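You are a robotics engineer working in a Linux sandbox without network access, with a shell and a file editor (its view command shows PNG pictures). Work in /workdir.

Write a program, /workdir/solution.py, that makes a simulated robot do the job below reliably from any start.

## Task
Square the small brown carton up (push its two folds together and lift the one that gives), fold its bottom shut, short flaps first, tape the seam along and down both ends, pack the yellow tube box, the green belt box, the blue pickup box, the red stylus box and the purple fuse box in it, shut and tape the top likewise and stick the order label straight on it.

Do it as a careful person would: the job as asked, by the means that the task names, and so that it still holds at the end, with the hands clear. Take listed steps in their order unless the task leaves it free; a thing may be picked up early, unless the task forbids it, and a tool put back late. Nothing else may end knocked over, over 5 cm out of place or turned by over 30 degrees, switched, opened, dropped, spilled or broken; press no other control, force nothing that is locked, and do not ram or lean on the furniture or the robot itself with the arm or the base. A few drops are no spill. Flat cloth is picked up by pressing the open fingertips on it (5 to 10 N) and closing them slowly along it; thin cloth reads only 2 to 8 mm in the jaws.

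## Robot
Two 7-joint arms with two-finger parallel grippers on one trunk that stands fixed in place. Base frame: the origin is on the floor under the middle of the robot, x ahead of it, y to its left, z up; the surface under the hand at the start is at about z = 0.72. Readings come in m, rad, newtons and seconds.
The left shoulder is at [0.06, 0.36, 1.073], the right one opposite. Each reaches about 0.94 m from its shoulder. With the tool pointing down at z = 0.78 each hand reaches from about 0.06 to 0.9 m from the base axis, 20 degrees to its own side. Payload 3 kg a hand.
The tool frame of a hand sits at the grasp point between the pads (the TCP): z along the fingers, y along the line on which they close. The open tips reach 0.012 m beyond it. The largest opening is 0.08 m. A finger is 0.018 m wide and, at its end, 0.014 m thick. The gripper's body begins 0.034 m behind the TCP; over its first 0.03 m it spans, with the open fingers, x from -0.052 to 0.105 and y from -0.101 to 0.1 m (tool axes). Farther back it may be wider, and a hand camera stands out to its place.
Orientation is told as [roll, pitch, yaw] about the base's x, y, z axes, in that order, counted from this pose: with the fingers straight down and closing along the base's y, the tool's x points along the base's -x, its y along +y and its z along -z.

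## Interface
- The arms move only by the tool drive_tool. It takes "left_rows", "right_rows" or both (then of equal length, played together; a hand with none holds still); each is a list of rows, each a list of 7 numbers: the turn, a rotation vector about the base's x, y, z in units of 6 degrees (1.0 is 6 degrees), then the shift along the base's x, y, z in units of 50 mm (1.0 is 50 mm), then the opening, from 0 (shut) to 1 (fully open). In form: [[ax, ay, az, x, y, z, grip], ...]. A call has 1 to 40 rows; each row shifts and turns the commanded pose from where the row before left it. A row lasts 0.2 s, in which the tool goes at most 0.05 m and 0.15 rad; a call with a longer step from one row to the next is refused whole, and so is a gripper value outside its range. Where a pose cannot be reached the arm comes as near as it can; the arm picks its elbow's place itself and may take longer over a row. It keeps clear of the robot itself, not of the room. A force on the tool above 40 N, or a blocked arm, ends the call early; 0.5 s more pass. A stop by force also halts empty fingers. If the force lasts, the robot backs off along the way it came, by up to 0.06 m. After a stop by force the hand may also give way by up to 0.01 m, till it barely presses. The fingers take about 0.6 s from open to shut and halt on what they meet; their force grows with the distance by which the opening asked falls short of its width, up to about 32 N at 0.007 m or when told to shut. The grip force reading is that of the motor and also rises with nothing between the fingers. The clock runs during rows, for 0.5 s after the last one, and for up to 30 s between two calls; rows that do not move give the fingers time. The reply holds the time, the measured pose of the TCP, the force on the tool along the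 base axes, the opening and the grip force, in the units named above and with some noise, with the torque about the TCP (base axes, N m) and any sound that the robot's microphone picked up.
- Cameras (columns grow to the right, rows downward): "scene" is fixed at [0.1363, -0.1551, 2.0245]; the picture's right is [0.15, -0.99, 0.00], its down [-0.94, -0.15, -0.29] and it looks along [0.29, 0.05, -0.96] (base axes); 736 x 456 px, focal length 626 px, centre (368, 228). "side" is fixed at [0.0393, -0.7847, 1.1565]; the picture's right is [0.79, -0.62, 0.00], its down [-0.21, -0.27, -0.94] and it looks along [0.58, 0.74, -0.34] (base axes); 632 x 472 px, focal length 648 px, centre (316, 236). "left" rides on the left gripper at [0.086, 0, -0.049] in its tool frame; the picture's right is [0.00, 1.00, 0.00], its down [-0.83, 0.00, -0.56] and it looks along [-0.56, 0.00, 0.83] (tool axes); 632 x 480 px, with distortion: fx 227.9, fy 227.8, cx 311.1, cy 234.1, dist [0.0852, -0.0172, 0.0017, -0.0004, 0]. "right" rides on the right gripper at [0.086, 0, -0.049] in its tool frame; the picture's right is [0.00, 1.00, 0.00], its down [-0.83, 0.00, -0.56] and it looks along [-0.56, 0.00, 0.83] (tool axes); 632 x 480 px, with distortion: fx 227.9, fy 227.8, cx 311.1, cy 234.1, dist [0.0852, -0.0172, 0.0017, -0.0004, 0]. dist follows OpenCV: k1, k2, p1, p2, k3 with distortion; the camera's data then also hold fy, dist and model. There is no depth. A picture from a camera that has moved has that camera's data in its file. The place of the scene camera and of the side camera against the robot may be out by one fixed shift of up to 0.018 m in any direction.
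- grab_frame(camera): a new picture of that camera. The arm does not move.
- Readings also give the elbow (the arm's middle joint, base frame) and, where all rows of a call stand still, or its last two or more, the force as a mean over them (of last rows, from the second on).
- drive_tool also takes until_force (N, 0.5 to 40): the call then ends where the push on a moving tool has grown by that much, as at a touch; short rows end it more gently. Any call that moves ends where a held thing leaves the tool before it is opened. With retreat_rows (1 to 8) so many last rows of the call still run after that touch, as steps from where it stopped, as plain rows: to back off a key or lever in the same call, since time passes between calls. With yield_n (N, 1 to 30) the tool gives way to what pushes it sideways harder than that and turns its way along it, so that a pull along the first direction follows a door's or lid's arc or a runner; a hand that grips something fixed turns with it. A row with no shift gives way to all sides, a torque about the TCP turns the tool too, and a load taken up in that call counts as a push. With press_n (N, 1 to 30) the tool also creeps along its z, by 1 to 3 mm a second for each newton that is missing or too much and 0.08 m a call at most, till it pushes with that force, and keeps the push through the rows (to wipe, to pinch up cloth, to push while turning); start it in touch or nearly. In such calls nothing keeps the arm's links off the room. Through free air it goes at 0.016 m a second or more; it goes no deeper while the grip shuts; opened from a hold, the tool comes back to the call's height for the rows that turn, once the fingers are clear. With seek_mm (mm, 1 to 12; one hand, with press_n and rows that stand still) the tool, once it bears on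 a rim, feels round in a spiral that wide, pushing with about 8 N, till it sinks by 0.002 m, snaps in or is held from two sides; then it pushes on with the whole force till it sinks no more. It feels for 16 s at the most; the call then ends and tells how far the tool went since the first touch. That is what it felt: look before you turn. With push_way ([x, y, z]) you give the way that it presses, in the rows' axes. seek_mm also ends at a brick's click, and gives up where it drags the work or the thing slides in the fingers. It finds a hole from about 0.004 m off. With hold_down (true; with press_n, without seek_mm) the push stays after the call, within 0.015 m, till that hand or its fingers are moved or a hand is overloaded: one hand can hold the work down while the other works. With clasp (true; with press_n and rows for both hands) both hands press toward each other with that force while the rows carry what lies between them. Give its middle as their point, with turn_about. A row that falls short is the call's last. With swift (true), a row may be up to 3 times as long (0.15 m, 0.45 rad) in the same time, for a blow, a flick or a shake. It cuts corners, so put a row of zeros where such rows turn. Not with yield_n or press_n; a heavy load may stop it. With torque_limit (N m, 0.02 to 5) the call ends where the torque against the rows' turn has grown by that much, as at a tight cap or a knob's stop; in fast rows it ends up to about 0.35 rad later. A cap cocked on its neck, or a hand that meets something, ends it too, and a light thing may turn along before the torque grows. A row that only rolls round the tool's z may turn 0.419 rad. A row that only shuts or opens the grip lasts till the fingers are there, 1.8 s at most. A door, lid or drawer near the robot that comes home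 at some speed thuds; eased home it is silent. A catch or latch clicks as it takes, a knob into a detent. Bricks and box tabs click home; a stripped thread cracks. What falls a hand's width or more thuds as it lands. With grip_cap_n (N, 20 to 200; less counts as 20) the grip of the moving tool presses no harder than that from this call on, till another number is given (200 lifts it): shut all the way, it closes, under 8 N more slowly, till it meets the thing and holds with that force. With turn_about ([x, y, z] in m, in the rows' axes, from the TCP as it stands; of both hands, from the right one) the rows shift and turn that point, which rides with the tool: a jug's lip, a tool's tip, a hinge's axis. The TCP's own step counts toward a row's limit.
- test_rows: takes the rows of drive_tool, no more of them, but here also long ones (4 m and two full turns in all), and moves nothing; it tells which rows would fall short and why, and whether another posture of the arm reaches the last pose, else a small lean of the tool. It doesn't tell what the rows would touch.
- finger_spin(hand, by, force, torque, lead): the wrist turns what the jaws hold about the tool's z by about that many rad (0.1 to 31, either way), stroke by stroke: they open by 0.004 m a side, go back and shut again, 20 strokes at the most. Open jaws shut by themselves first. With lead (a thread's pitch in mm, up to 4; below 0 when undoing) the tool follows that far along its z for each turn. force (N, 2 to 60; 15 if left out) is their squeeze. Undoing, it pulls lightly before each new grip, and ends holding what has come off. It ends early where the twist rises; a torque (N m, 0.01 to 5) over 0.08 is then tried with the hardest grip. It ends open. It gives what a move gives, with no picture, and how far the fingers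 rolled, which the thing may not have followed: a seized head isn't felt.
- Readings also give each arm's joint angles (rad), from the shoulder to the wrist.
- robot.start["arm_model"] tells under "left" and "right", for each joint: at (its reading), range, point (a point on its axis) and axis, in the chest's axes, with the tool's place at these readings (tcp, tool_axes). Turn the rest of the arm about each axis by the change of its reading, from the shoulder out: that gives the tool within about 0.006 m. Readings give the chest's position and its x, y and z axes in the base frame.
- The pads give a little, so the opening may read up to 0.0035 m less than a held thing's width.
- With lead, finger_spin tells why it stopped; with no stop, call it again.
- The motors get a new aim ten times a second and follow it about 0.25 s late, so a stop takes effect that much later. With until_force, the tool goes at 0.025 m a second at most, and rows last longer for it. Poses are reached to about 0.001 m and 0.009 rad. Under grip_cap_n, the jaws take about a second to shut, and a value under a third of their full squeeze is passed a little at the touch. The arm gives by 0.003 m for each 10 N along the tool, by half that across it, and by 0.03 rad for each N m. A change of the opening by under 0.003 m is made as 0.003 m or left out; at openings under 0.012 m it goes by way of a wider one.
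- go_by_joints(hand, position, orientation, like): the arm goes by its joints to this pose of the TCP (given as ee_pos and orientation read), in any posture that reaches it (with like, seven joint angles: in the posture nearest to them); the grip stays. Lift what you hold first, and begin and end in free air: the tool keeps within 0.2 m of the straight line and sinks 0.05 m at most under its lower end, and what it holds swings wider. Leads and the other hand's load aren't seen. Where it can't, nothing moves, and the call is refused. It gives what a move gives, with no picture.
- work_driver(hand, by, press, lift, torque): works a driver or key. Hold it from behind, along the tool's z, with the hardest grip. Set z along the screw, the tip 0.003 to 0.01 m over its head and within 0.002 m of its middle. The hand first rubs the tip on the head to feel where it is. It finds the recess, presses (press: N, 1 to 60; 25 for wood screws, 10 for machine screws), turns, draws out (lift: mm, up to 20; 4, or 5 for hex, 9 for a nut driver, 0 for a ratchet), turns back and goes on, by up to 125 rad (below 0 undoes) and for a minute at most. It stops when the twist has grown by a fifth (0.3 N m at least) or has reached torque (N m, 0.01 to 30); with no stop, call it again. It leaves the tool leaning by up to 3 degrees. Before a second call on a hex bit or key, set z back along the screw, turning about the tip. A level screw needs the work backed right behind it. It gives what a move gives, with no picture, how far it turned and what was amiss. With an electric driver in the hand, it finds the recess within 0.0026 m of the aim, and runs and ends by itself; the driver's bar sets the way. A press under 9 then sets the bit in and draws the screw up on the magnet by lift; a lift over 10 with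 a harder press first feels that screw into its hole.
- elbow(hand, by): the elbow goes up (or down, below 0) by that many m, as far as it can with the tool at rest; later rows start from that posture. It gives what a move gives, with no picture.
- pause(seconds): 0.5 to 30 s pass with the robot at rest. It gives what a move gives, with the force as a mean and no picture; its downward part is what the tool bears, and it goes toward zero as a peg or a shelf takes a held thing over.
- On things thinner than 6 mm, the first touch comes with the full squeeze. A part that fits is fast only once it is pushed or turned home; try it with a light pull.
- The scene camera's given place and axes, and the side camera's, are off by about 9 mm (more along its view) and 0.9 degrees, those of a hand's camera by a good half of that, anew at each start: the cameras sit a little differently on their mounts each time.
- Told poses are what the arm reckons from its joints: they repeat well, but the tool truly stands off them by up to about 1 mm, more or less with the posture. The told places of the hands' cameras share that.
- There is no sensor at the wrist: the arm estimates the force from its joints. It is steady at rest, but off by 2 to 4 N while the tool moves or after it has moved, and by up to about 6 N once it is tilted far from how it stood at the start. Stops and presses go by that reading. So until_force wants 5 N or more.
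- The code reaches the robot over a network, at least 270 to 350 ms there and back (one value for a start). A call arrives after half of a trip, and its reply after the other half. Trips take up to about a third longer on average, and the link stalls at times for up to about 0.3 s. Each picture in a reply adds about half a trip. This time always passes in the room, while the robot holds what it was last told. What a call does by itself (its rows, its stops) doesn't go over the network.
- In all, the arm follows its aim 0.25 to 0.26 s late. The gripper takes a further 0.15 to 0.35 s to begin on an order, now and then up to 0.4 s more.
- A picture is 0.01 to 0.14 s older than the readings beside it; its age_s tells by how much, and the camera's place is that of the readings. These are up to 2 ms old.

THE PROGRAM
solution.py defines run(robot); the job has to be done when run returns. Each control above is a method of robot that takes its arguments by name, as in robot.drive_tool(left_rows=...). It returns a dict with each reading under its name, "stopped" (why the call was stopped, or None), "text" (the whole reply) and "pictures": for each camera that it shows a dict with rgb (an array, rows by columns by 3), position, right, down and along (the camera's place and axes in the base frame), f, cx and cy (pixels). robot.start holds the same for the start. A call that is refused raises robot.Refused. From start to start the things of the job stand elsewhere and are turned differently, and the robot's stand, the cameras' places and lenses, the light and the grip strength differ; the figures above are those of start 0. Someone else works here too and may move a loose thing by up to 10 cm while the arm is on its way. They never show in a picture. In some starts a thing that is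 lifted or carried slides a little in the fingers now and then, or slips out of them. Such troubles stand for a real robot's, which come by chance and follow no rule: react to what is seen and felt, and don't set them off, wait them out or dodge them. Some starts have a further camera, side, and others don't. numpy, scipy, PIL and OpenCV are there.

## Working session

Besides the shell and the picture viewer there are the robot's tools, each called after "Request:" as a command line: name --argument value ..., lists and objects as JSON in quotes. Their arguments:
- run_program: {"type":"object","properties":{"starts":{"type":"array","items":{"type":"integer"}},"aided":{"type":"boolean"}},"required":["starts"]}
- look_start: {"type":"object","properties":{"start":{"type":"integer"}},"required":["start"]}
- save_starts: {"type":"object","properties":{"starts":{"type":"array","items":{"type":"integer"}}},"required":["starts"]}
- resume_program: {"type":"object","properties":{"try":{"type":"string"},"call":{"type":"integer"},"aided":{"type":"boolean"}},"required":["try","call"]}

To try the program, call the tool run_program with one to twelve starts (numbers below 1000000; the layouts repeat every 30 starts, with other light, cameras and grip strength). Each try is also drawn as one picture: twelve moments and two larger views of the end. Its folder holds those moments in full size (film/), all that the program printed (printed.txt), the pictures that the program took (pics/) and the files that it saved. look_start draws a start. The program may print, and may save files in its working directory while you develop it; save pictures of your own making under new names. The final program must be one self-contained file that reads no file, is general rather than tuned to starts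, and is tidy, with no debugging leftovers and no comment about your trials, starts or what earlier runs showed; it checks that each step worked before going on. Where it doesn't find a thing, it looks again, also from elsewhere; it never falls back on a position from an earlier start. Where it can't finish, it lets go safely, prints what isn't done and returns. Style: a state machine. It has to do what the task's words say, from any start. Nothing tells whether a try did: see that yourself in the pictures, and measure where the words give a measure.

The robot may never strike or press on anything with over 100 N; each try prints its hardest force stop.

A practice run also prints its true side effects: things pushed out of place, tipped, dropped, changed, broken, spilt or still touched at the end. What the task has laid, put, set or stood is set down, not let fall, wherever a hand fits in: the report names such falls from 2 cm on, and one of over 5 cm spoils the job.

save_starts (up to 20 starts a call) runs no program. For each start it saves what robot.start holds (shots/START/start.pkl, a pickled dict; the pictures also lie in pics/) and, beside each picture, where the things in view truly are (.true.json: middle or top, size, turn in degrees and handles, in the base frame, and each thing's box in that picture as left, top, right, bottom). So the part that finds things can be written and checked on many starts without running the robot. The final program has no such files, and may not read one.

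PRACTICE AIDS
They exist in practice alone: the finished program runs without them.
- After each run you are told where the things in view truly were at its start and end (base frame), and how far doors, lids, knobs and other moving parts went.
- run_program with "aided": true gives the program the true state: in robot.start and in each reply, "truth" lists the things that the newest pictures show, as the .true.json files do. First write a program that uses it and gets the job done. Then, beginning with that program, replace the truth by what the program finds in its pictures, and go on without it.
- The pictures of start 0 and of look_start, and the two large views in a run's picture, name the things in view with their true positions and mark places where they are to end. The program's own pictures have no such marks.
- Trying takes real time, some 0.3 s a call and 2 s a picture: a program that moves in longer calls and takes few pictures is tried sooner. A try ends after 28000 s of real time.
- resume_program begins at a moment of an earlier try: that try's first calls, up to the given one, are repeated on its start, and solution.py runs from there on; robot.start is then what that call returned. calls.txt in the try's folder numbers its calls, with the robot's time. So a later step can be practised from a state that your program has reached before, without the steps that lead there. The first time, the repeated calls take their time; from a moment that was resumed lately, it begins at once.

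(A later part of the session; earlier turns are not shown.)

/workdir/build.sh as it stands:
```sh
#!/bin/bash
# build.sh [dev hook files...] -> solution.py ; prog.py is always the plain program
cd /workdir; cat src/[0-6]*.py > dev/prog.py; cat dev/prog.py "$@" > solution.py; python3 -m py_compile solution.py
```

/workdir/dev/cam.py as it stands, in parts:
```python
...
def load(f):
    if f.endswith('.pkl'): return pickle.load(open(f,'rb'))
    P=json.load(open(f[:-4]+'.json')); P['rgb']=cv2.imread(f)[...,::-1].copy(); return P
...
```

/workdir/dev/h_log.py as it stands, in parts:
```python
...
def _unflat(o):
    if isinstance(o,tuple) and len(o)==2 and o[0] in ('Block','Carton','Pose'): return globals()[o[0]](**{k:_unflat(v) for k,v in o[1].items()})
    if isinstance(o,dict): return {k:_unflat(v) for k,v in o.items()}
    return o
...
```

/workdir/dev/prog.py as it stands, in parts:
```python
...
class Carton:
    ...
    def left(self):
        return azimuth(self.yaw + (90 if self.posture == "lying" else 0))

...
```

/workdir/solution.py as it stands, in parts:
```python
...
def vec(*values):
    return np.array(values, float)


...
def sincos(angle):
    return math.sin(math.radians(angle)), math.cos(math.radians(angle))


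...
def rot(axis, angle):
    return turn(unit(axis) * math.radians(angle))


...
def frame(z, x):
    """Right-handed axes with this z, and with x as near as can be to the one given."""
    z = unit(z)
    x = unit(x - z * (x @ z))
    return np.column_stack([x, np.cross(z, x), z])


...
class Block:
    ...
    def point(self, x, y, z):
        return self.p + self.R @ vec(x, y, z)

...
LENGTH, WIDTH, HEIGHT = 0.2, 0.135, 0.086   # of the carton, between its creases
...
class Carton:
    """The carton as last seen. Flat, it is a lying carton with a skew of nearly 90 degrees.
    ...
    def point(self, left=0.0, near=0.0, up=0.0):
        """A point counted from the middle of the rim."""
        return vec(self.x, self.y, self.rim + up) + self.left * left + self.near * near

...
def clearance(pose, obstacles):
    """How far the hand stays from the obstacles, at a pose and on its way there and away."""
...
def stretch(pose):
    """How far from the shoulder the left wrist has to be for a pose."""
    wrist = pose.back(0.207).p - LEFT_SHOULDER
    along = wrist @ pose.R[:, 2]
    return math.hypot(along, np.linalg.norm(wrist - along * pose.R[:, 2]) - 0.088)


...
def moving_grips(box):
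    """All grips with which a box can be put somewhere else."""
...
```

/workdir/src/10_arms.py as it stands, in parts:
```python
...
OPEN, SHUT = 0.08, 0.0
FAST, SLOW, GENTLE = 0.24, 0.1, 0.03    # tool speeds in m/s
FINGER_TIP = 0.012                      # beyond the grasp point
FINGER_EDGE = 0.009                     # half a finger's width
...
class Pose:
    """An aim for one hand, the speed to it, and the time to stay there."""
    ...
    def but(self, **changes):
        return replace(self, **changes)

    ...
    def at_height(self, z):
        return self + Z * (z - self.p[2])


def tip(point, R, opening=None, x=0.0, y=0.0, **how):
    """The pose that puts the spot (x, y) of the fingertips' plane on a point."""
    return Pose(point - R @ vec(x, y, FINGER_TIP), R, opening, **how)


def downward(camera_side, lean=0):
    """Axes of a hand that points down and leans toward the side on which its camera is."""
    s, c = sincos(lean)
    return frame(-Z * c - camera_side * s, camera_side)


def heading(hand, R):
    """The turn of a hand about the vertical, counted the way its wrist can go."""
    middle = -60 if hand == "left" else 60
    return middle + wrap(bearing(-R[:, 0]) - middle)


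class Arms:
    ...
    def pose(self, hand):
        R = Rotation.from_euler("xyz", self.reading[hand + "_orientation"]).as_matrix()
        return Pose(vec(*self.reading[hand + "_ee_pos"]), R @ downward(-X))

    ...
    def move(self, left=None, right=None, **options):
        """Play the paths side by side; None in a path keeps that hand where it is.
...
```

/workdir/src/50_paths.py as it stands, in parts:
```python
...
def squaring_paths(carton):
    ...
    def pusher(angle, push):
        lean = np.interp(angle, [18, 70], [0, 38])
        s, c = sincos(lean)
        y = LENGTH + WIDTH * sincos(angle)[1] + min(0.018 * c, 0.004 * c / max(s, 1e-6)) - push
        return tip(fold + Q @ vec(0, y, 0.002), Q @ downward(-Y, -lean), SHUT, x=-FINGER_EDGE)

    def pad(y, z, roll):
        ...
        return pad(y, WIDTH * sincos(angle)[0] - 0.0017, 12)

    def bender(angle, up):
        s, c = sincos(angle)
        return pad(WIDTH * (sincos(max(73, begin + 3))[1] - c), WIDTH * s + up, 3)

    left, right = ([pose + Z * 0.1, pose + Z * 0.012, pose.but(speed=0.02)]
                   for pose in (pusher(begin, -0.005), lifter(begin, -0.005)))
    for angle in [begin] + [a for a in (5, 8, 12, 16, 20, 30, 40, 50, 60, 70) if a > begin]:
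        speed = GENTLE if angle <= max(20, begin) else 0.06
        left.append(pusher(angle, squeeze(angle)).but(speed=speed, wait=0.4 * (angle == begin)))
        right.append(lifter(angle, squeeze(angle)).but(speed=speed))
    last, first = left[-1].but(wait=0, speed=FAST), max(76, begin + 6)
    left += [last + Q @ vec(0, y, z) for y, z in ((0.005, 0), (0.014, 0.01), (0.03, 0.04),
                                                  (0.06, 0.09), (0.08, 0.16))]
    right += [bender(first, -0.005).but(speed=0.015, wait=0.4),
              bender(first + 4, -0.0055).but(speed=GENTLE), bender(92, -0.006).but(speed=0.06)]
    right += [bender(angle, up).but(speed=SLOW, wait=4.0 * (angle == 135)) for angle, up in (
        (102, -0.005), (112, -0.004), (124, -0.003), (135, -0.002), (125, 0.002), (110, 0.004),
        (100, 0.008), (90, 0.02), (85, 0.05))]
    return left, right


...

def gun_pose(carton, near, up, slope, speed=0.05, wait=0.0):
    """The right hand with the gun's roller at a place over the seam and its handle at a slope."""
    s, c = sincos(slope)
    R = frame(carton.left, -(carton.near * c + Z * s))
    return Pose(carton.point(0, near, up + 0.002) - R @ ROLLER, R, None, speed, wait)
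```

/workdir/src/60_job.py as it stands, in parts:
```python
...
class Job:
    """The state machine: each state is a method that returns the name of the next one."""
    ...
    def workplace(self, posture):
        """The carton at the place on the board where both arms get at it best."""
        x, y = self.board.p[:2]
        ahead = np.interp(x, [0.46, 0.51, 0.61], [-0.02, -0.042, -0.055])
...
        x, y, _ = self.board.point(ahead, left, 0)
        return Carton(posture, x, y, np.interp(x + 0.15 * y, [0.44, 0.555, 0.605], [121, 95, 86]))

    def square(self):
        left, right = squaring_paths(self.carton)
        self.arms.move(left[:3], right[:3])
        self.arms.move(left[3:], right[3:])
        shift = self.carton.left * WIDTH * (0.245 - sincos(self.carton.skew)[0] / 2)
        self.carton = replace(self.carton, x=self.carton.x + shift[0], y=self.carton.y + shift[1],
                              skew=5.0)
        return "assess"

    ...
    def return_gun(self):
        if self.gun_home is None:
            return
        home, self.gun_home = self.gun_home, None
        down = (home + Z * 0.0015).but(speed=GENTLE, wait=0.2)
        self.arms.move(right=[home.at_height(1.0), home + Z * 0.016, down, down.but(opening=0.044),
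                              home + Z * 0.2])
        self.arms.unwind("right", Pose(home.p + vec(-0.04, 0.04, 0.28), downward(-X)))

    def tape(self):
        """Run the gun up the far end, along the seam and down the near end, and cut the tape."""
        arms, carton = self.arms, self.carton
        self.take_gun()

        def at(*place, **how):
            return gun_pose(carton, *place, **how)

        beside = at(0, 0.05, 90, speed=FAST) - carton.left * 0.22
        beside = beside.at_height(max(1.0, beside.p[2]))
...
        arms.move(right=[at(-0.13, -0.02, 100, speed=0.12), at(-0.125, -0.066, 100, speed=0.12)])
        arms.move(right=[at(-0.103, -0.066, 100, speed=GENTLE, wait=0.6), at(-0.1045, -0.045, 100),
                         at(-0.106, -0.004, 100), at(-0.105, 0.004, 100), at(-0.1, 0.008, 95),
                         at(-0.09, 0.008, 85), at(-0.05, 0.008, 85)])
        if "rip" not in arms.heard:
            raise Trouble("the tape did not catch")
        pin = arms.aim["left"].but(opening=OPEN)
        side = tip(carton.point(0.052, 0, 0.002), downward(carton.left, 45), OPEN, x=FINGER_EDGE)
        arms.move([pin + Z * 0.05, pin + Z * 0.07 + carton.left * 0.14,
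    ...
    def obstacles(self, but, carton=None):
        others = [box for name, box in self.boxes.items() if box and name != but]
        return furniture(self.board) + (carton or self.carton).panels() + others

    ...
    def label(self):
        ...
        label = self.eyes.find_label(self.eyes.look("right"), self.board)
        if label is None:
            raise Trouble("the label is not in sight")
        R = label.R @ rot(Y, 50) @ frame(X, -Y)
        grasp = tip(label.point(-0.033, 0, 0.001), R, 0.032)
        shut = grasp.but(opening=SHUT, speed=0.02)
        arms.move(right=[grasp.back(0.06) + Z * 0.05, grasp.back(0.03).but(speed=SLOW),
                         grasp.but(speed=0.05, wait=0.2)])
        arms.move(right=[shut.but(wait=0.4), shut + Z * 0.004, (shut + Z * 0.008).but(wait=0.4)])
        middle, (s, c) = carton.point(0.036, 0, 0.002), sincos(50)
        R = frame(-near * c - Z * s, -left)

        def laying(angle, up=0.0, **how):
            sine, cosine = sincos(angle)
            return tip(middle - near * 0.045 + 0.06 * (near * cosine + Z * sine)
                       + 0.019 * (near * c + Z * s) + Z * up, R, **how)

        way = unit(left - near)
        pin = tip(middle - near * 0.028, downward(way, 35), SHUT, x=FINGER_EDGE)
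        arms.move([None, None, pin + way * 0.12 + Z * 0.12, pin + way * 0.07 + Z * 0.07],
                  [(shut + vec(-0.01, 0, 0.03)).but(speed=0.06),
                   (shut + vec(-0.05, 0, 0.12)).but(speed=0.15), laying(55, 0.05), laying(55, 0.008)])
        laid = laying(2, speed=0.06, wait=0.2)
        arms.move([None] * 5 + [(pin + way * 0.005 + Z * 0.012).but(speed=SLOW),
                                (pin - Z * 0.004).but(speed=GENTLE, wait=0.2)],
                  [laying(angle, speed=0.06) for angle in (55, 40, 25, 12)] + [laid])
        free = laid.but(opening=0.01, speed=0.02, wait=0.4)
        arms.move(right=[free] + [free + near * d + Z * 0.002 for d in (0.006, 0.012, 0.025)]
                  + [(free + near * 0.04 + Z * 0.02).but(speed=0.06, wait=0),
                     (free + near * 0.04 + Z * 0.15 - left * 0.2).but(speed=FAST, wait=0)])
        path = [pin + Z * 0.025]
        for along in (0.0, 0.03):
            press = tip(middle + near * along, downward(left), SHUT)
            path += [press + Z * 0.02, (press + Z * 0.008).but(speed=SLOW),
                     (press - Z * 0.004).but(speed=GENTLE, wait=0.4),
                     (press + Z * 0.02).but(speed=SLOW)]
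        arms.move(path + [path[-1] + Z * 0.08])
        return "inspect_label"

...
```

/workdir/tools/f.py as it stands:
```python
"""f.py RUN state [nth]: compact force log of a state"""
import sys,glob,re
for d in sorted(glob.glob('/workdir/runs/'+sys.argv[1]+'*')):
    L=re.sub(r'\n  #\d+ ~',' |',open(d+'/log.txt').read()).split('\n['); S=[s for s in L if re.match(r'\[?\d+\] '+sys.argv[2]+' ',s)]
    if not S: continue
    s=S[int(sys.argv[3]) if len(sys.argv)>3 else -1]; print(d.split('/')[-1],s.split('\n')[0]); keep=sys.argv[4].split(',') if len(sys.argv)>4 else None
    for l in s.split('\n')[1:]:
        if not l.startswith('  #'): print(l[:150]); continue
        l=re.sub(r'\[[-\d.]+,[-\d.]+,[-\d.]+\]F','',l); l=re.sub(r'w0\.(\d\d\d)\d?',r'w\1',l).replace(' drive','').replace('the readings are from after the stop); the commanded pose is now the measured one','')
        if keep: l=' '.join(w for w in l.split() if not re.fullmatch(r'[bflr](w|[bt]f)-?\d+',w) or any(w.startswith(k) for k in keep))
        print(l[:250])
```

Request:
run_program --starts '[1,12]' --aided true

```text
start 1: the program ran to its end; ended at 107 s after 66 calls; force stops 0; side effects: none; picture: runs/058_start1/film.png
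truly, at the start (base frame, m): small brown carton middle [0.635, 0.118, 0.732], turned -90.0 degrees; yellow tube box middle [0.857, 0.286, 0.742], turned 63.0 degrees; small brown carton inside top [0.598, 0.117, 0.801], turned -90.0 degrees; green belt box middle [0.705, 0.305, 0.741], turned -90.0 degrees; blue pickup box middle [0.538, 0.398, 0.745], turned 97.0 degrees; red stylus box middle [0.62, 0.27, 0.743], turned -90.0 degrees; purple fuse box middle [0.562, 0.3, 0.741], turned -116.0 degrees; order label middle [0.723, -0.208, 0.805], turned -90.0 degrees; small brown carton back bottom flap middle [0.557, -0.017, 0.74], turned to 0.0 degrees (shut 90.0, open 0.0); small brown carton right bottom flap middle [0.561, -0.05, 0.734], turned to -0.0 degrees (shut 90.0, open 0.0); small brown carton back wall middle [0.635, -0.017, 0.74], turned to 178.0 degrees (shut 90.0, open 0.0); small brown carton front bottom flap middle [0.557, 0.118, 0.732], turned to 0.0 degrees (shut 90.0, open 0.0); small brown carton left bottom flap middle [0.561, 0.15, 0.738], turned to 0.0 degrees (shut 90.0, open 0.0); packing job board middle [0.66, 0.0, 0.725], turned -90.0 degrees; small brown carton back top flap middle [0.713, -0.017, 0.74], turned to 0.0 degrees (shut 90.0, open 0.0); small brown carton left wall middle [0.635, 0.15, 0.738], turned to 2.0 degrees (shut 90.0, open 0.0)
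truly, at the end (base frame, m): small brown carton middle [0.635, 0.026, 0.732], turned -90.0 degrees; yellow tube box middle [0.857, 0.286, 0.742], turned 64.0 degrees; small brown carton inside top [0.598, 0.026, 0.801], turned -90.0 degrees; green belt box middle [0.705, 0.305, 0.741], turned -90.0 degrees; blue pickup box middle [0.538, 0.398, 0.745], turned 96.0 degrees; red stylus box middle [0.62, 0.27, 0.743], turned -90.0 degrees; purple fuse box middle [0.562, 0.3, 0.741], turned -116.0 degrees; order label middle [0.723, -0.208, 0.805], turned -90.0 degrees; small brown carton back wall middle [0.635, 0.022, 0.87], turned to 91.8 degrees (shut 90.0, open 0.0); small brown carton back top flap middle [0.713, 0.021, 0.87], turned to 0.0 degrees (shut 90.0, open 0.0); small brown carton back bottom flap middle [0.558, 0.022, 0.87], turned to 0.0 degrees (shut 90.0, open 0.0); small brown carton left wall middle [0.636, 0.126, 0.801], turned to 88.2 degrees (shut 90.0, open 0.0); small brown carton right wall middle [0.635, -0.078, 0.801], turned to 88.2 degrees (shut 90.0, open 0.0); small brown carton left top flap middle [0.709, 0.125, 0.801], turned to 0.0 degrees (shut 90.0, open 0.0); small brown carton left bottom flap middle [0.562, 0.126, 0.801], turned to 0.0 degrees (shut 90.0, open 0.0); small brown carton right top flap middle [0.709, -0.078, 0.801], turned to -0.0 degrees (shut 90.0, open 0.0)
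truly, parts that move: small brown carton back bottom flap turns from 90 (shut) to 0 (open) degrees: 0 at the start, 0 to 0 on the way, 0 at the end; small brown carton right bottom flap turns from 90 (shut) to 0 (open) degrees: -0 at the start, -0 to -0 on the way, -0 at the end; small brown carton back wall turns from 90 (shut) to 0 (open) degrees: 178 at the start, 45 to 178 on the way, 91.8 at the end; small brown carton front bottom flap turns from 90 (shut) to 0 (open) degrees: 0 at the start, 0 to 0.2 on the way, 0.2 at the end; small brown carton left bottom flap turns from 90 (shut) to 0 (open) degrees: 0 at the start, 0 to 0 on the way, 0 at the end; small brown carton back top flap turns from 90 (shut) to 0 (open) degrees: 0 at the start, 0 to 0 on the way, 0 at the end; small brown carton left wall turns from 90 (shut) to 0 (open) degrees: 2 at the start, 2 to 135 on the way, 88.2 at the end; small brown carton left top flap turns from 90 (shut) to 0 (open) degrees: 0 at the start, 0 to 0 on the way, 0 at the end

start 12: the program ran to its end; ended at 157 s after 90 calls; force stops 1, the hardest at 40 N; side effects: none; picture: runs/058_start12/film.png
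truly, at the start (base frame, m): small brown carton middle [0.578, 0.109, 0.732], turned -91.0 degrees; yellow tube box middle [0.73, 0.295, 0.747], turned -91.0 degrees; small brown carton inside top [0.541, 0.109, 0.801], turned -91.0 degrees; green belt box middle [0.65, 0.296, 0.741], turned -91.0 degrees; blue pickup box middle [0.566, 0.342, 0.747], turned -91.0 degrees; red stylus box middle [0.727, 0.093, 0.743], turned -122.0 degrees; purple fuse box middle [0.485, 0.297, 0.741], turned -91.0 degrees; order label middle [0.662, -0.218, 0.805], turned -91.0 degrees; small brown carton back bottom flap middle [0.499, -0.025, 0.74], turned to 0.0 degrees (shut 90.0, open 0.0); small brown carton left bottom flap middle [0.505, 0.142, 0.738], turned to 0.0 degrees (shut 90.0, open 0.0); small brown carton right bottom flap middle [0.502, -0.058, 0.734], turned to -0.0 degrees (shut 90.0, open 0.0); small brown carton left wall middle [0.578, 0.141, 0.738], turned to 2.0 degrees (shut 90.0, open 0.0); small brown carton front bottom flap middle [0.5, 0.11, 0.732], turned to 0.0 degrees (shut 90.0, open 0.0); small brown carton back wall middle [0.576, -0.026, 0.74], turned to 178.0 degrees (shut 90.0, open 0.0); small brown carton left top flap middle [0.652, 0.141, 0.738], turned to 0.0 degrees (shut 90.0, open 0.0); packing job board middle [0.602, -0.009, 0.725], turned -91.0 degrees
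truly, at the end (base frame, m): small brown carton middle [0.576, 0.014, 0.732], turned -91.0 degrees; yellow tube box middle [0.73, 0.295, 0.747], turned -91.0 degrees; small brown carton inside top [0.538, 0.015, 0.801], turned -91.0 degrees; green belt box middle [0.65, 0.296, 0.741], turned -91.0 degrees; blue pickup box middle [0.566, 0.342, 0.747], turned -91.0 degrees; red stylus box middle [0.727, 0.093, 0.743], turned -122.0 degrees; purple fuse box middle [0.485, 0.297, 0.741], turned -91.0 degrees; order label middle [0.662, -0.218, 0.805], turned -91.0 degrees; small brown carton back wall middle [0.575, 0.01, 0.87], turned to 91.7 degrees (shut 90.0, open 0.0); small brown carton back bottom flap middle [0.498, 0.012, 0.87], turned to 0.0 degrees (shut 90.0, open 0.0); small brown carton back top flap middle [0.653, 0.009, 0.87], turned to 0.0 degrees (shut 90.0, open 0.0); small brown carton left wall middle [0.578, 0.114, 0.801], turned to 88.3 degrees (shut 90.0, open 0.0); small brown carton right wall middle [0.573, -0.09, 0.801], turned to 88.3 degrees (shut 90.0, open 0.0); small brown carton left bottom flap middle [0.504, 0.116, 0.801], turned to 0.0 degrees (shut 90.0, open 0.0); small brown carton left top flap middle [0.651, 0.112, 0.801], turned to 0.0 degrees (shut 90.0, open 0.0); small brown carton right top flap middle [0.647, -0.091, 0.801], turned to -0.0 degrees (shut 90.0, open 0.0)
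truly, parts that move: small brown carton back bottom flap turns from 90 (shut) to 0 (open) degrees: 0 at the start, 0 to 0 on the way, 0 at the end; small brown carton left bottom flap turns from 90 (shut) to 0 (open) degrees: 0 at the start, 0 to 0 on the way, 0 at the end; small brown carton right bottom flap turns from 90 (shut) to 0 (open) degrees: -0 at the start, -0 to -0 on the way, -0 at the end; small brown carton left wall turns from 90 (shut) to 0 (open) degrees: 2 at the start, 2 to 135 on the way, 88.3 at the end; small brown carton front bottom flap turns from 90 (shut) to 0 (open) degrees: 0 at the start, 0 to 0 on the way, 0 at the end; small brown carton back wall turns from 90 (shut) to 0 (open) degrees: 178 at the start, 45 to 178 on the way, 91.7 at the end; small brown carton left top flap turns from 90 (shut) to 0 (open) degrees: 0 at the start, 0 to 0 on the way, 0 at the end; small brown carton right wall turns from 90 (shut) to 0 (open) degrees: 2 at the start, 2 to 135 on the way, 88.3 at the end
In 'clear': stopped in row 25 (right hand): the force on the tool passed its limit at 40 N (the readings are from after the stop); the commanded pose is now the measured one
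```

```bash
cd /workdir; python3 tools/f.py 058 tape 0 xx | sed 's/C\[[^ ]* //; s/roller.*gun/gun/' | cut -c1-130; python3 tools/f.py 058_start12 square 0 lw | cut -c1-175
```

```text
058_start1 0] tape x
#13 t15 r[-1,0,0]w079 | re[0.5,-0.4,-0.2][-0.1,-0.1,0.3]
#14 t18 r[-1,1,0]w044 | re[-0.3,1.0,0.0][-0.2,-0.2,0.3]
#16 t20 r[-1,1,0]w044 | re[0.2,1.0,-0.3][-0.2,-0.2,0.3]
#17 t22 r[0,1,1]w044 | re[-0.0,1.2,0.5][-0.1,-0.2,0.3]
#18 t24 r[-1,1,6]w044 | re[0.2,1.8,3.0][0.9,-0.3,0.2]
#19 t25 r[-4,1,13]w044 | re[0.6,1.9,5.7][1.1,-0.6,0.3]
#20 t27 r[-5,0,13]w022 | re[0.6,1.8,5.9][0.9,-0.5,0.3]
# grip 22.5
#22 t30 r[-2,0,-4]w022 | re[-0.5,1.1,-1.2][0.0,-0.1,0.1] gun[28,-18,38]
# tilt 38 [0.845, 1.08] 23 23 [0.18, -0.42, 0.0]
#24 t35 r[-1,0,-4]w022 | re[0.3,0.7,0.1][0.0,0.0,-0.1] gun[28,-17,38]
# tilt 38 [0.906, 1.139] 25 25 [0.16, -0.26, -0.12]
#27 t40 r[-2,1,1]w022 | re[-0.3,-0.3,-0.1][-0.3,0.1,0.1] gun[32,-18,33]
# tilt 120 [0.906, 1.201] 28 28 [-0.46, 0.05, -0.17]
#30 t49 r[0,2,0]w044 | re[-0.6,0.4,1.3][0.1,0.1,-0.2]
#31 t50 go_by r[-1,0,0]w044 C[0.635,0.118,0.732]y-90t0
# tilt 0 [0.73, 0.788] 32 32 [0.05, -0.06, -0.06]
058_start12 0] tape x
#13 t16 r[0,0,0]w0.08 | re[0.3,-1.0,0.5][0.1,0.2,0.1]
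#14 t18 r[2,-1,1]w044 | re[-0.5,1.0,-1.0][-0.0,-0.1,-0.1]
#16 t21 r[1,-1,1]w044 | re[-0.7,0.9,-0.7][-0.0,-0.1,-0.1]
#17 t23 r[3,-1,3]w044 | re[-0.4,1.0,0.3][0.3,-0.1,-0.1]
#18 t24 r[0,0,8]w044 | re[0.2,1.5,3.2][0.9,-0.4,0.1]
#19 t26 r[0,-1,13]w044 | re[0.3,1.6,6.0][1.0,-0.5,0.1]
#20 t28 r[-1,-1,13]w022 | re[0.5,1.5,6.1][0.9,-0.6,0.3]
# grip 23.4
#22 t30 r[1,2,-5]w022 | re[-1.1,0.7,-1.1][0.2,-0.4,0.1] gun[27,-18,38]
# tilt 38 [0.844, 1.079] 23 23 [-0.2, 0.08, 0.02]
#24 t36 r[2,-1,-4]w022 | re[-0.2,2.0,-0.5][0.2,-0.1,-0.1] gun[28,-18,38]
# tilt 38 [0.904, 1.138] 25 25 [0.17, 0.13, -0.14]
#27 t41 r[3,-2,-4]w022 | re[0.1,1.6,-0.3][-0.0,0.2,-0.2] gun[33,-17,33]
# tilt 120 [0.904, 1.2] 28 28 [-0.23, 0.28, -0.04]
#30 t49 r[1,-1,1]w033 stopped in row 25 (right hand): the force on the tool passed its limit at 40 N ( C[0.578,0.109,0.732]y-91t0
#31 t51 l[1,1,1]w0.08 | le[-0.5,-0.0,0.9][0.2,0.1,-0.2]
#32 t55 r[0,0,2]w043 | re[-1.0,0.1,0.5][-0.2,-0.1,-0.2]
058_start12 3] square t=103 lying 0.577 0.042 y-1.0 s88 [0 0 0 0]
#61 t110 l[2,0,1]w0.0 r[-1,0,0]w079 C[0.578,0.109,0.732]y-91t0 lw2 | le[-1.4,-0.4,-0.7][0.0,0.1,0.1] re[-0.9,-1.5,1.0][-0.1,0.2,-0.4]
#62 t112 l[3,0,0]w0.0 r[1,-1,-1]w079 C[0.578,0.109,0.732]y-91t0 lw2 | le[-0.7,-0.9,-1.0][0.1,0.1,-0.1] re[-1.4,-1.1,0.4][-0.1,0.3,-0.2]
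#63 t113 l[1,0,0]w0.0 r[2,0,0]w079 C[0.578,0.109,0.732]y-91t0 lw2 | le[-0.7,-0.6,-0.9][0.1,0.1,-0.1] re[-1.2,-0.7,0.3][-0.1,0.2,-0.2]
#64 t115 l[3,23,2]w0.0 r[-1,-20,2]w080 C[0.578,0.108,0.732]y-91t0 lw2 | le[-0.0,8.7,-0.9][0.6,0.1,0.4] re[-0.1,-9.9,0.0][-1.0,0.4,-0.6]
#65 t117 l[3,22,1]w0.0 r[0,-19,0]w080 C[0.578,0.108,0.732]y-91t0 lw5 | le[-0.0,8.8,-0.9][0.6,0.1,0.4] re[-0.2,-9.9,-0.9][-1.1,0.4,-0.6]
#66 t118 l[2,19,2]w0.0 r[0,-17,1]w080 C[0.579,0.107,0.732]y-91t0 lw8 | le[-0.0,6.6,-0.8][0.5,0.1,0.3] re[0.0,-8.5,-0.5][-0.9,0.4,-0.5]
#67 t119 l[4,14,2]w0.0 r[1,-12,0]w0.08 C[0.578,0.105,0.732]y-91t0 lw12 | le[-0.4,4.9,-1.1][0.3,0.1,0.2] re[-0.0,-6.4,-0.0][-0.7,0.3,-0.4]
#68 t121 l[3,14,2]w0.0 r[0,-10,-1]w0.08 C[0.579,0.103,0.733]y-91t0 lw14 | le[0.1,4.3,-0.9][0.3,0.1,0.2] re[0.1,-5.4,-0.5][-0.6,0.3,-0.4]
#69 t122 l[1,12,2]w0.0 r[0,-10,0]w0.08 C[0.578,0.1,0.735]y-91t2 lw15 | le[-0.2,3.1,-1.2][0.4,0.1,0.3] re[-0.7,-5.5,-0.4][-0.6,0.3,-0.4]
#70 t123 l[0,6,-1]w0.0 r[1,-5,1]w0.08 C[0.577,0.089,0.733]y-91t1 lw30 | le[-0.8,0.8,-1.4][0.3,-0.0,0.2] re[-0.1,-3.3,0.6][-0.5,0.2,-0.4]
#71 t124 l[1,5,-1]w0.0 r[2,-5,2]w0.08 C[0.577,0.075,0.734]y-91t1 lw41 | le[-0.4,2.0,-1.0][0.4,-0.0,0.2] re[-0.5,-3.2,0.9][-0.4,0.2,-0.4]
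#72 t126 l[0,11,0]w0.0 r[0,-5,6]w0.08 C[0.577,0.056,0.735]y-91t2 lw53 | le[-0.4,3.0,-1.3][0.5,-0.1,0.0] re[0.3,-3.0,2.3][-0.7,0.1,-0.4]
#73 t127 l[0,9,-3]w0.0 r[0,-4,5]w0.08 C[0.577,0.035,0.736]y-91t3 lw64 | le[-0.5,2.7,-0.9][0.4,0.1,0.1] re[0.3,-2.7,2.4][-0.7,0.1,-0.4]
#74 t129 l[2,8,0]w0.0 r[2,-4,4]w0.08 C[0.576,0.014,0.737]y-91t3 lw74 | le[-0.7,2.5,-0.5][0.0,-0.2,0.2] re[-0.1,-2.6,1.9][-0.7,0.1,-0.3]
#75 t131 l[1,7,1]w0.0 r[-1,-6,7]w0.08 C[0.576,0.015,0.732]y-91t0 lw74 | le[-0.7,0.6,-0.1][-0.2,-0.1,0.2] re[-0.2,-3.1,3.5][-0.2,0.1,-0.3]
#76 t132 l[1,3,0]w0.0 r[-1,-6,10]w0.08 C[0.576,0.015,0.732]y-91t0 lw78 | le[-0.9,-1.4,0.2][-0.2,-0.2,0.0] re[-0.2,-1.9,4.5][-0.2,0.0,-0.3]
#77 t134 l[1,0,0]w0.0 r[-1,-2,10]w0.08 C[0.576,0.015,0.732]y-91t0 lw91 | le[-2.0,-0.9,-1.0][0.1,-0.1,0.1] re[0.2,0.2,6.2][-0.3,0.0,-0.4]
#78 t135 l[2,2,1]w0.0 r[2,-1,8]w079 C[0.576,0.015,0.732]y-91t0 lw101 | le[-2.2,-0.6,-0.4][0.2,-0.1,0.1] re[0.0,0.3,5.5][-0.5,0.0,-0.3]
#79 t136 l[0,1,-1]w0.0 r[2,2,8]w079 C[0.576,0.015,0.732]y-91t0 lw111 | le[-1.6,-1.0,-1.0][0.2,-0.1,0.1] re[-0.1,0.9,5.5][-0.7,0.0,-0.1]
#80 t138 r[1,3,8]w079 C[0.576,0.015,0.732]y-91t0 lw124 | re[0.0,1.7,5.0][-0.5,0.0,-0.1]
#81 t143 r[0,-5,8]w0.08 C[0.576,0.014,0.732]y-91t0 lw135 | re[-0.0,-1.7,4.1][-0.6,0.1,-0.2]
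#82 t144 r[0,0,2]w079 C[0.576,0.014,0.732]y-91t0 lw124 | re[-0.7,0.1,1.1][-0.1,0.2,-0.1]
#83 t146 r[-2,-1,-1]w0.08 C[0.576,0.014,0.732]y-91t0 lw109 | re[-1.2,-0.9,0.2][-0.1,0.2,-0.1]
#84 t147 r[0,0,-1]w079 C[0.576,0.014,0.732]y-91t0 lw89 | re[-0.6,-0.2,0.4][-0.0,0.1,-0.1]
#85 t148 r[0,0,-1]w079 C[0.576,0.014,0.732]y-91t0 lw88 | re[-0.9,-1.0,0.7][0.1,-0.0,-0.1]
#86 t150 r[0,-2,-1]w079 C[0.576,0.014,0.732]y-91t0 lw88 | re[-0.9,-0.9,0.2][0.1,-0.0,-0.1]
```

```bash
cd /workdir; ls runs/058_start12/film runs/057_start18/film | tr '\n' ' '; python3 - <<'E'
from PIL import Image
import glob
fs=sorted(glob.glob('runs/058_start12/film/*'))[8:10]+sorted(glob.glob('runs/057_start18/film/*'))[-1:]+sorted(glob.glob('runs/057_start18/pics/*left.png'))[-1:]
M=Image.new('RGB',(1280,800))
for k,f in enumerate(fs): M.paste(Image.open(f).convert('RGB').resize((640,400)),(k%2*640,k//2*400))
M.save('/tmp/m.png')
E
```

```text
runs/057_start18/film: 00_0s.png 01_2s.png 02_6s.png 03_11s.png 04_17s.png 05_24s.png 06_29s.png 07_34s.png 08_35s.png 09_42s.png 10_47s.png 11_49s.png  runs/058_start12/film: 00_0s.png 01_13s.png 02_30s.png 03_36s.png 04_49s.png 05_65s.png 06_78s.png 07_89s.png 08_103s.png 09_117s.png 10_143s.png 11_157s.png 
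```

View /tmp/m.png

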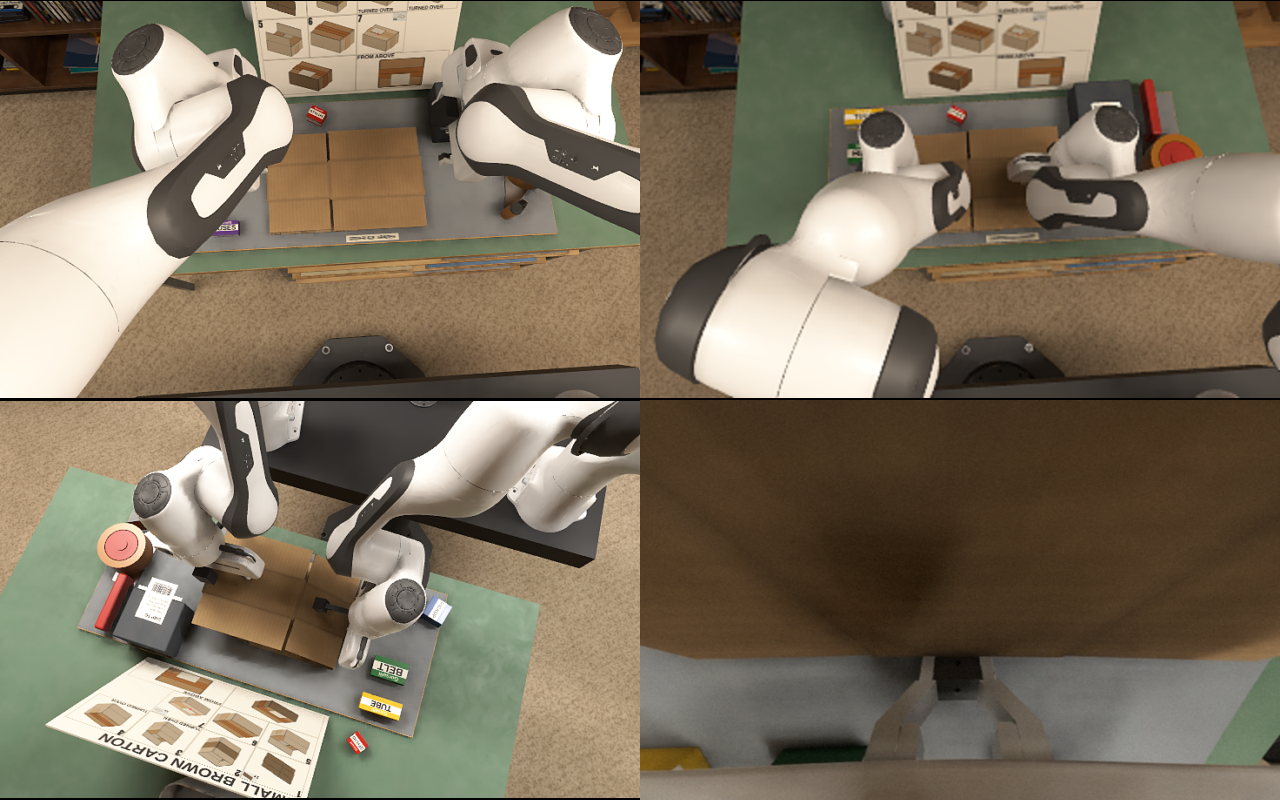

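```bash
cd /workdir; python3 - <<'E'
p='src/10_arms.py'; s=open(p).read()
s=s.replace("FAST, SLOW, GENTLE = 0.24, 0.1, 0.03 ","FAST, SLOW, GENTLE = 0.24, 0.1, 0.02 ")
open(p,'w').write(s)
p='src/50_paths.py'; s=open(p).read()
s=s.replace('''        lean = np.interp(angle, [18, 70], [0, 38])
        s, c = sincos(lean)
        y = LENGTH + WIDTH * sincos(angle)[1] + min(0.018 * c, 0.004 * c / max(s, 1e-6)) - push
        return tip(fold + Q @ vec(0, y, 0.002), Q @ downward(-Y, -lean), SHUT, x=-FINGER_EDGE)
''','''        lean, z = np.clip(angle - 16, 0, 42), np.interp(angle, [20, 50], [0.0025, 0.0035])
        s, c = sincos(lean)
        heel = min(2 * FINGER_EDGE, (0.0065 - z) / max(s, 1e-6)) * c
        y = LENGTH + WIDTH * sincos(angle)[1] + heel - push
        return tip(fold + Q @ vec(0, y, z), Q @ downward(-Y, -lean), SHUT, x=-FINGER_EDGE)
''')
s=s.replace("for a in (5, 8, 12, 16, 20, 30, 40, 50, 60, 70) if a > begin]:\n        speed = GENTLE if angle <= max(20, begin) else 0.06","for a in (5, 8, 12, 16, 20, 25, 30, 40, 50, 60, 70) if a > begin]:\n        speed = GENTLE if angle == begin else 0.03")
s=s.replace('''    right += [bender(angle, up).but(speed=SLOW, wait=4.0 * (angle == 135)) for angle, up in (
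        (102, -0.005), (112, -0.004), (124, -0.003), (135, -0.002), (125, 0.002), (110, 0.004),
        (100, 0.008), (90, 0.02), (85, 0.05))]
''','''    right += [bender(angle, up).but(speed=SLOW)
              for angle, up in ((102, -0.005), (112, -0.004), (124, -0.003))]
    right += [bender(133, -0.002).but(speed=GENTLE, wait=4.0)]
    right += [bender(angle, up).but(speed=SLOW) for angle, up in (
        (125, 0.002), (110, 0.004), (100, 0.008), (90, 0.02), (85, 0.05))]
''')
s=s.replace('''def gun_pose(carton, near, up, slope, speed=0.05, wait=0.0):
    """The right hand with the gun's roller at a place over the seam and its handle at a slope."""
    s, c = sincos(slope)
    R = frame(carton.left, -(carton.near * c + Z * s))
''','''def gun_lifting(grasp):
    """The hand raises the gun's handle while the board bears its head, till it hangs steeply.

    Lifted level, the gun would swivel between the pads.
    """
    path = []
    for angle in (4, 10, 18, 27, 36, 45):
        s, c = sincos(angle)
        path.append(Pose(grasp.p + Z * (0.187 * s + 0.044 * (c - 1)), grasp.R @ rot(Y, -angle),
                         speed=SLOW))
    return path


def gun_pose(carton, near, up, slope, speed=0.05, wait=0.0):
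    """The right hand with the gun's roller at a place over the seam and its handle at a slope."""
    s, c = sincos(slope)
    R = frame(carton.left, -(carton.near * c + Z * s))
    R = rot(Z, -carton.skew * np.interp(up, [-0.01, 0.005], [1, 0])) @ R   # flat on the end walls
''')
open(p,'w').write(s)
p='src/60_job.py'; s=open(p).read()
a=s.index("        ahead = np.interp(x, [0.46"); b=s.index("    def square(self)")
s=s[:a]+'''        low = posture == "upright"      # a low carton has to be farther from the leaflet
        ahead = np.interp(x, [0.46, 0.51, 0.61], [-0.042, -0.05, -0.055] if low
                          else [-0.02, -0.042, -0.055])
        left = np.clip(np.interp(x, [0.51, 0.66], [0.04, -0.04]) - y, 0.02, 0.08)
        x, y, _ = self.board.point(ahead, left, 0)
        yaw = np.interp(x + 0.15 * y, [0.44, 0.555, 0.605], [114 if low else 121, 95, 86])
        return Carton(posture, x, y, yaw)

'''+s[b:]
s=s.replace('''        home, self.gun_home = self.gun_home, None
        down = (home + Z * 0.0015).but(speed=GENTLE, wait=0.2)
        self.arms.move(right=[home.at_height(1.0), home + Z * 0.016, down, down.but(opening=0.044),
                              home + Z * 0.2])
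''','''        home, self.gun_home = self.gun_home, None
        steep, *lowering = [pose + Z * 0.001 for pose in gun_lifting(home)[::-1]]
        down = (home + Z * 0.001).but(speed=GENTLE, wait=0.2)
        self.arms.move(right=[steep.at_height(1.0).but(speed=FAST), steep + Z * 0.012,
                              steep.but(speed=GENTLE)] + lowering
                       + [down, down.but(opening=0.044), home + Z * 0.2])
''')
s=s.replace('''        arms.move(right=[self.gun_home.at_height(1.0), beside, at(-0.13, 0.04, 100, speed=FAST)])
''','''        lifting = gun_lifting(self.gun_home)
        arms.move(right=lifting + [lifting[-1].at_height(1.0), beside])
        arms.move(right=[at(-0.13, 0.04, 100, speed=FAST)])
''')
s=s.replace("(press - Z * 0.004).but(speed=GENTLE, wait=0.4),","(press - Z * 0.003).but(speed=0.012, wait=0.4),")
s=s.replace('''shut + Z * 0.004, (shut + Z * 0.008).but(wait=0.4)])''','''shut + vec(0.002, 0, 0.004),
                         (shut + vec(0.005, 0, 0.01)).but(wait=0.4)])''')
s=s.replace("[(shut + vec(-0.01, 0, 0.03)).but(speed=0.06),","[(shut + vec(0.01, 0, 0.035)).but(speed=0.06),")
open(p,'w').write(s)
E
./build.sh dev/h_log.py dev/h_truth.py; cd /tmp; python3 - <<'E'
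exec(open('/workdir/solution.py').read())
import pickle
S=pickle.load(open('/workdir/runs/057_start6/states.pkl','rb'))[-1]
j=Job.__new__(Job)
for k in _KEEP: setattr(j,k,_unflat(S[k]))
n='yellow tube box'; b=j.boxes[n]; print(b); obs=j.obstacles(n)
r=[]
for g in moving_grips(b):
    p=g.pose(b); r.append((round(max(stretch(p),stretch(p+Z*0.1)),3),round(clearance(p,obs),3),int(np.argmin([clearance(p,[o]) for o in obs])),round(heading('left',p.R)),g))
for x in sorted(r,key=lambda x:x[0])[:12]: print(x)
print((downward(-X)@rot(Y,-45))[:,2])
E
```

```text
Block(p=array([0.854, 0.085, 0.742]), R=array([[-0.34482719, -0.85347724,  0.39073113],
       [ 0.92718385, -0.37460659,  0.        ],
       [ 0.14637046,  0.36227959,  0.92050485]]), size=array([0.085, 0.034, 0.034]))
(0.712, np.float64(-0.01), 17, -56, Grip(quarter_turns=0, depth=np.float64(0.01381434243653637), offset=0.0, pitch=-35, roll=-20))
(0.712, np.float64(0.013), 0, -236, Grip(quarter_turns=2, depth=np.float64(0.01381434243653637), offset=0.0, pitch=35, roll=20))
(0.735, np.float64(-0.015), 17, -56, Grip(quarter_turns=0, depth=np.float64(0.010952019020337815), offset=0.0, pitch=-35, roll=-10))
(0.735, np.float64(0.015), 1, -236, Grip(quarter_turns=2, depth=np.float64(0.010952019020337815), offset=0.0, pitch=35, roll=10))
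(0.745, np.float64(0.014), 0, -63, Grip(quarter_turns=0, depth=np.float64(0.01381434243653637), offset=0.0, pitch=-18, roll=-20))
(0.745, np.float64(-0.003), 3, 117, Grip(quarter_turns=2, depth=np.float64(0.01381434243653637), offset=0.0, pitch=18, roll=20))
(0.763, np.float64(-0.014), 17, -56, Grip(quarter_turns=0, depth=np.float64(0.012), offset=0.0, pitch=-35, roll=0))
(0.763, np.float64(0.008), 1, -236, Grip(quarter_turns=2, depth=np.float64(0.012), offset=0.0, pitch=35, roll=0))
(0.772, np.float64(0.016), 17, -63, Grip(quarter_turns=0, depth=np.float64(0.010952019020337815), offset=0.0, pitch=-18, roll=-10))
(0.772, np.float64(-0.005), 3, 117, Grip(quarter_turns=2, depth=np.float64(0.010952019020337815), offset=0.0, pitch=18, roll=10))
(0.786, np.float64(0.015), 0, -70, Grip(quarter_turns=0, depth=np.float64(0.01381434243653637), offset=0.0, pitch=0, roll=-20))
(0.786, np.float64(-0.006), 3, 110, Grip(quarter_turns=2, depth=np.float64(0.01381434243653637), offset=0.0, pitch=0, roll=20))
[ 0.70710678  0.         -0.70710678]
```

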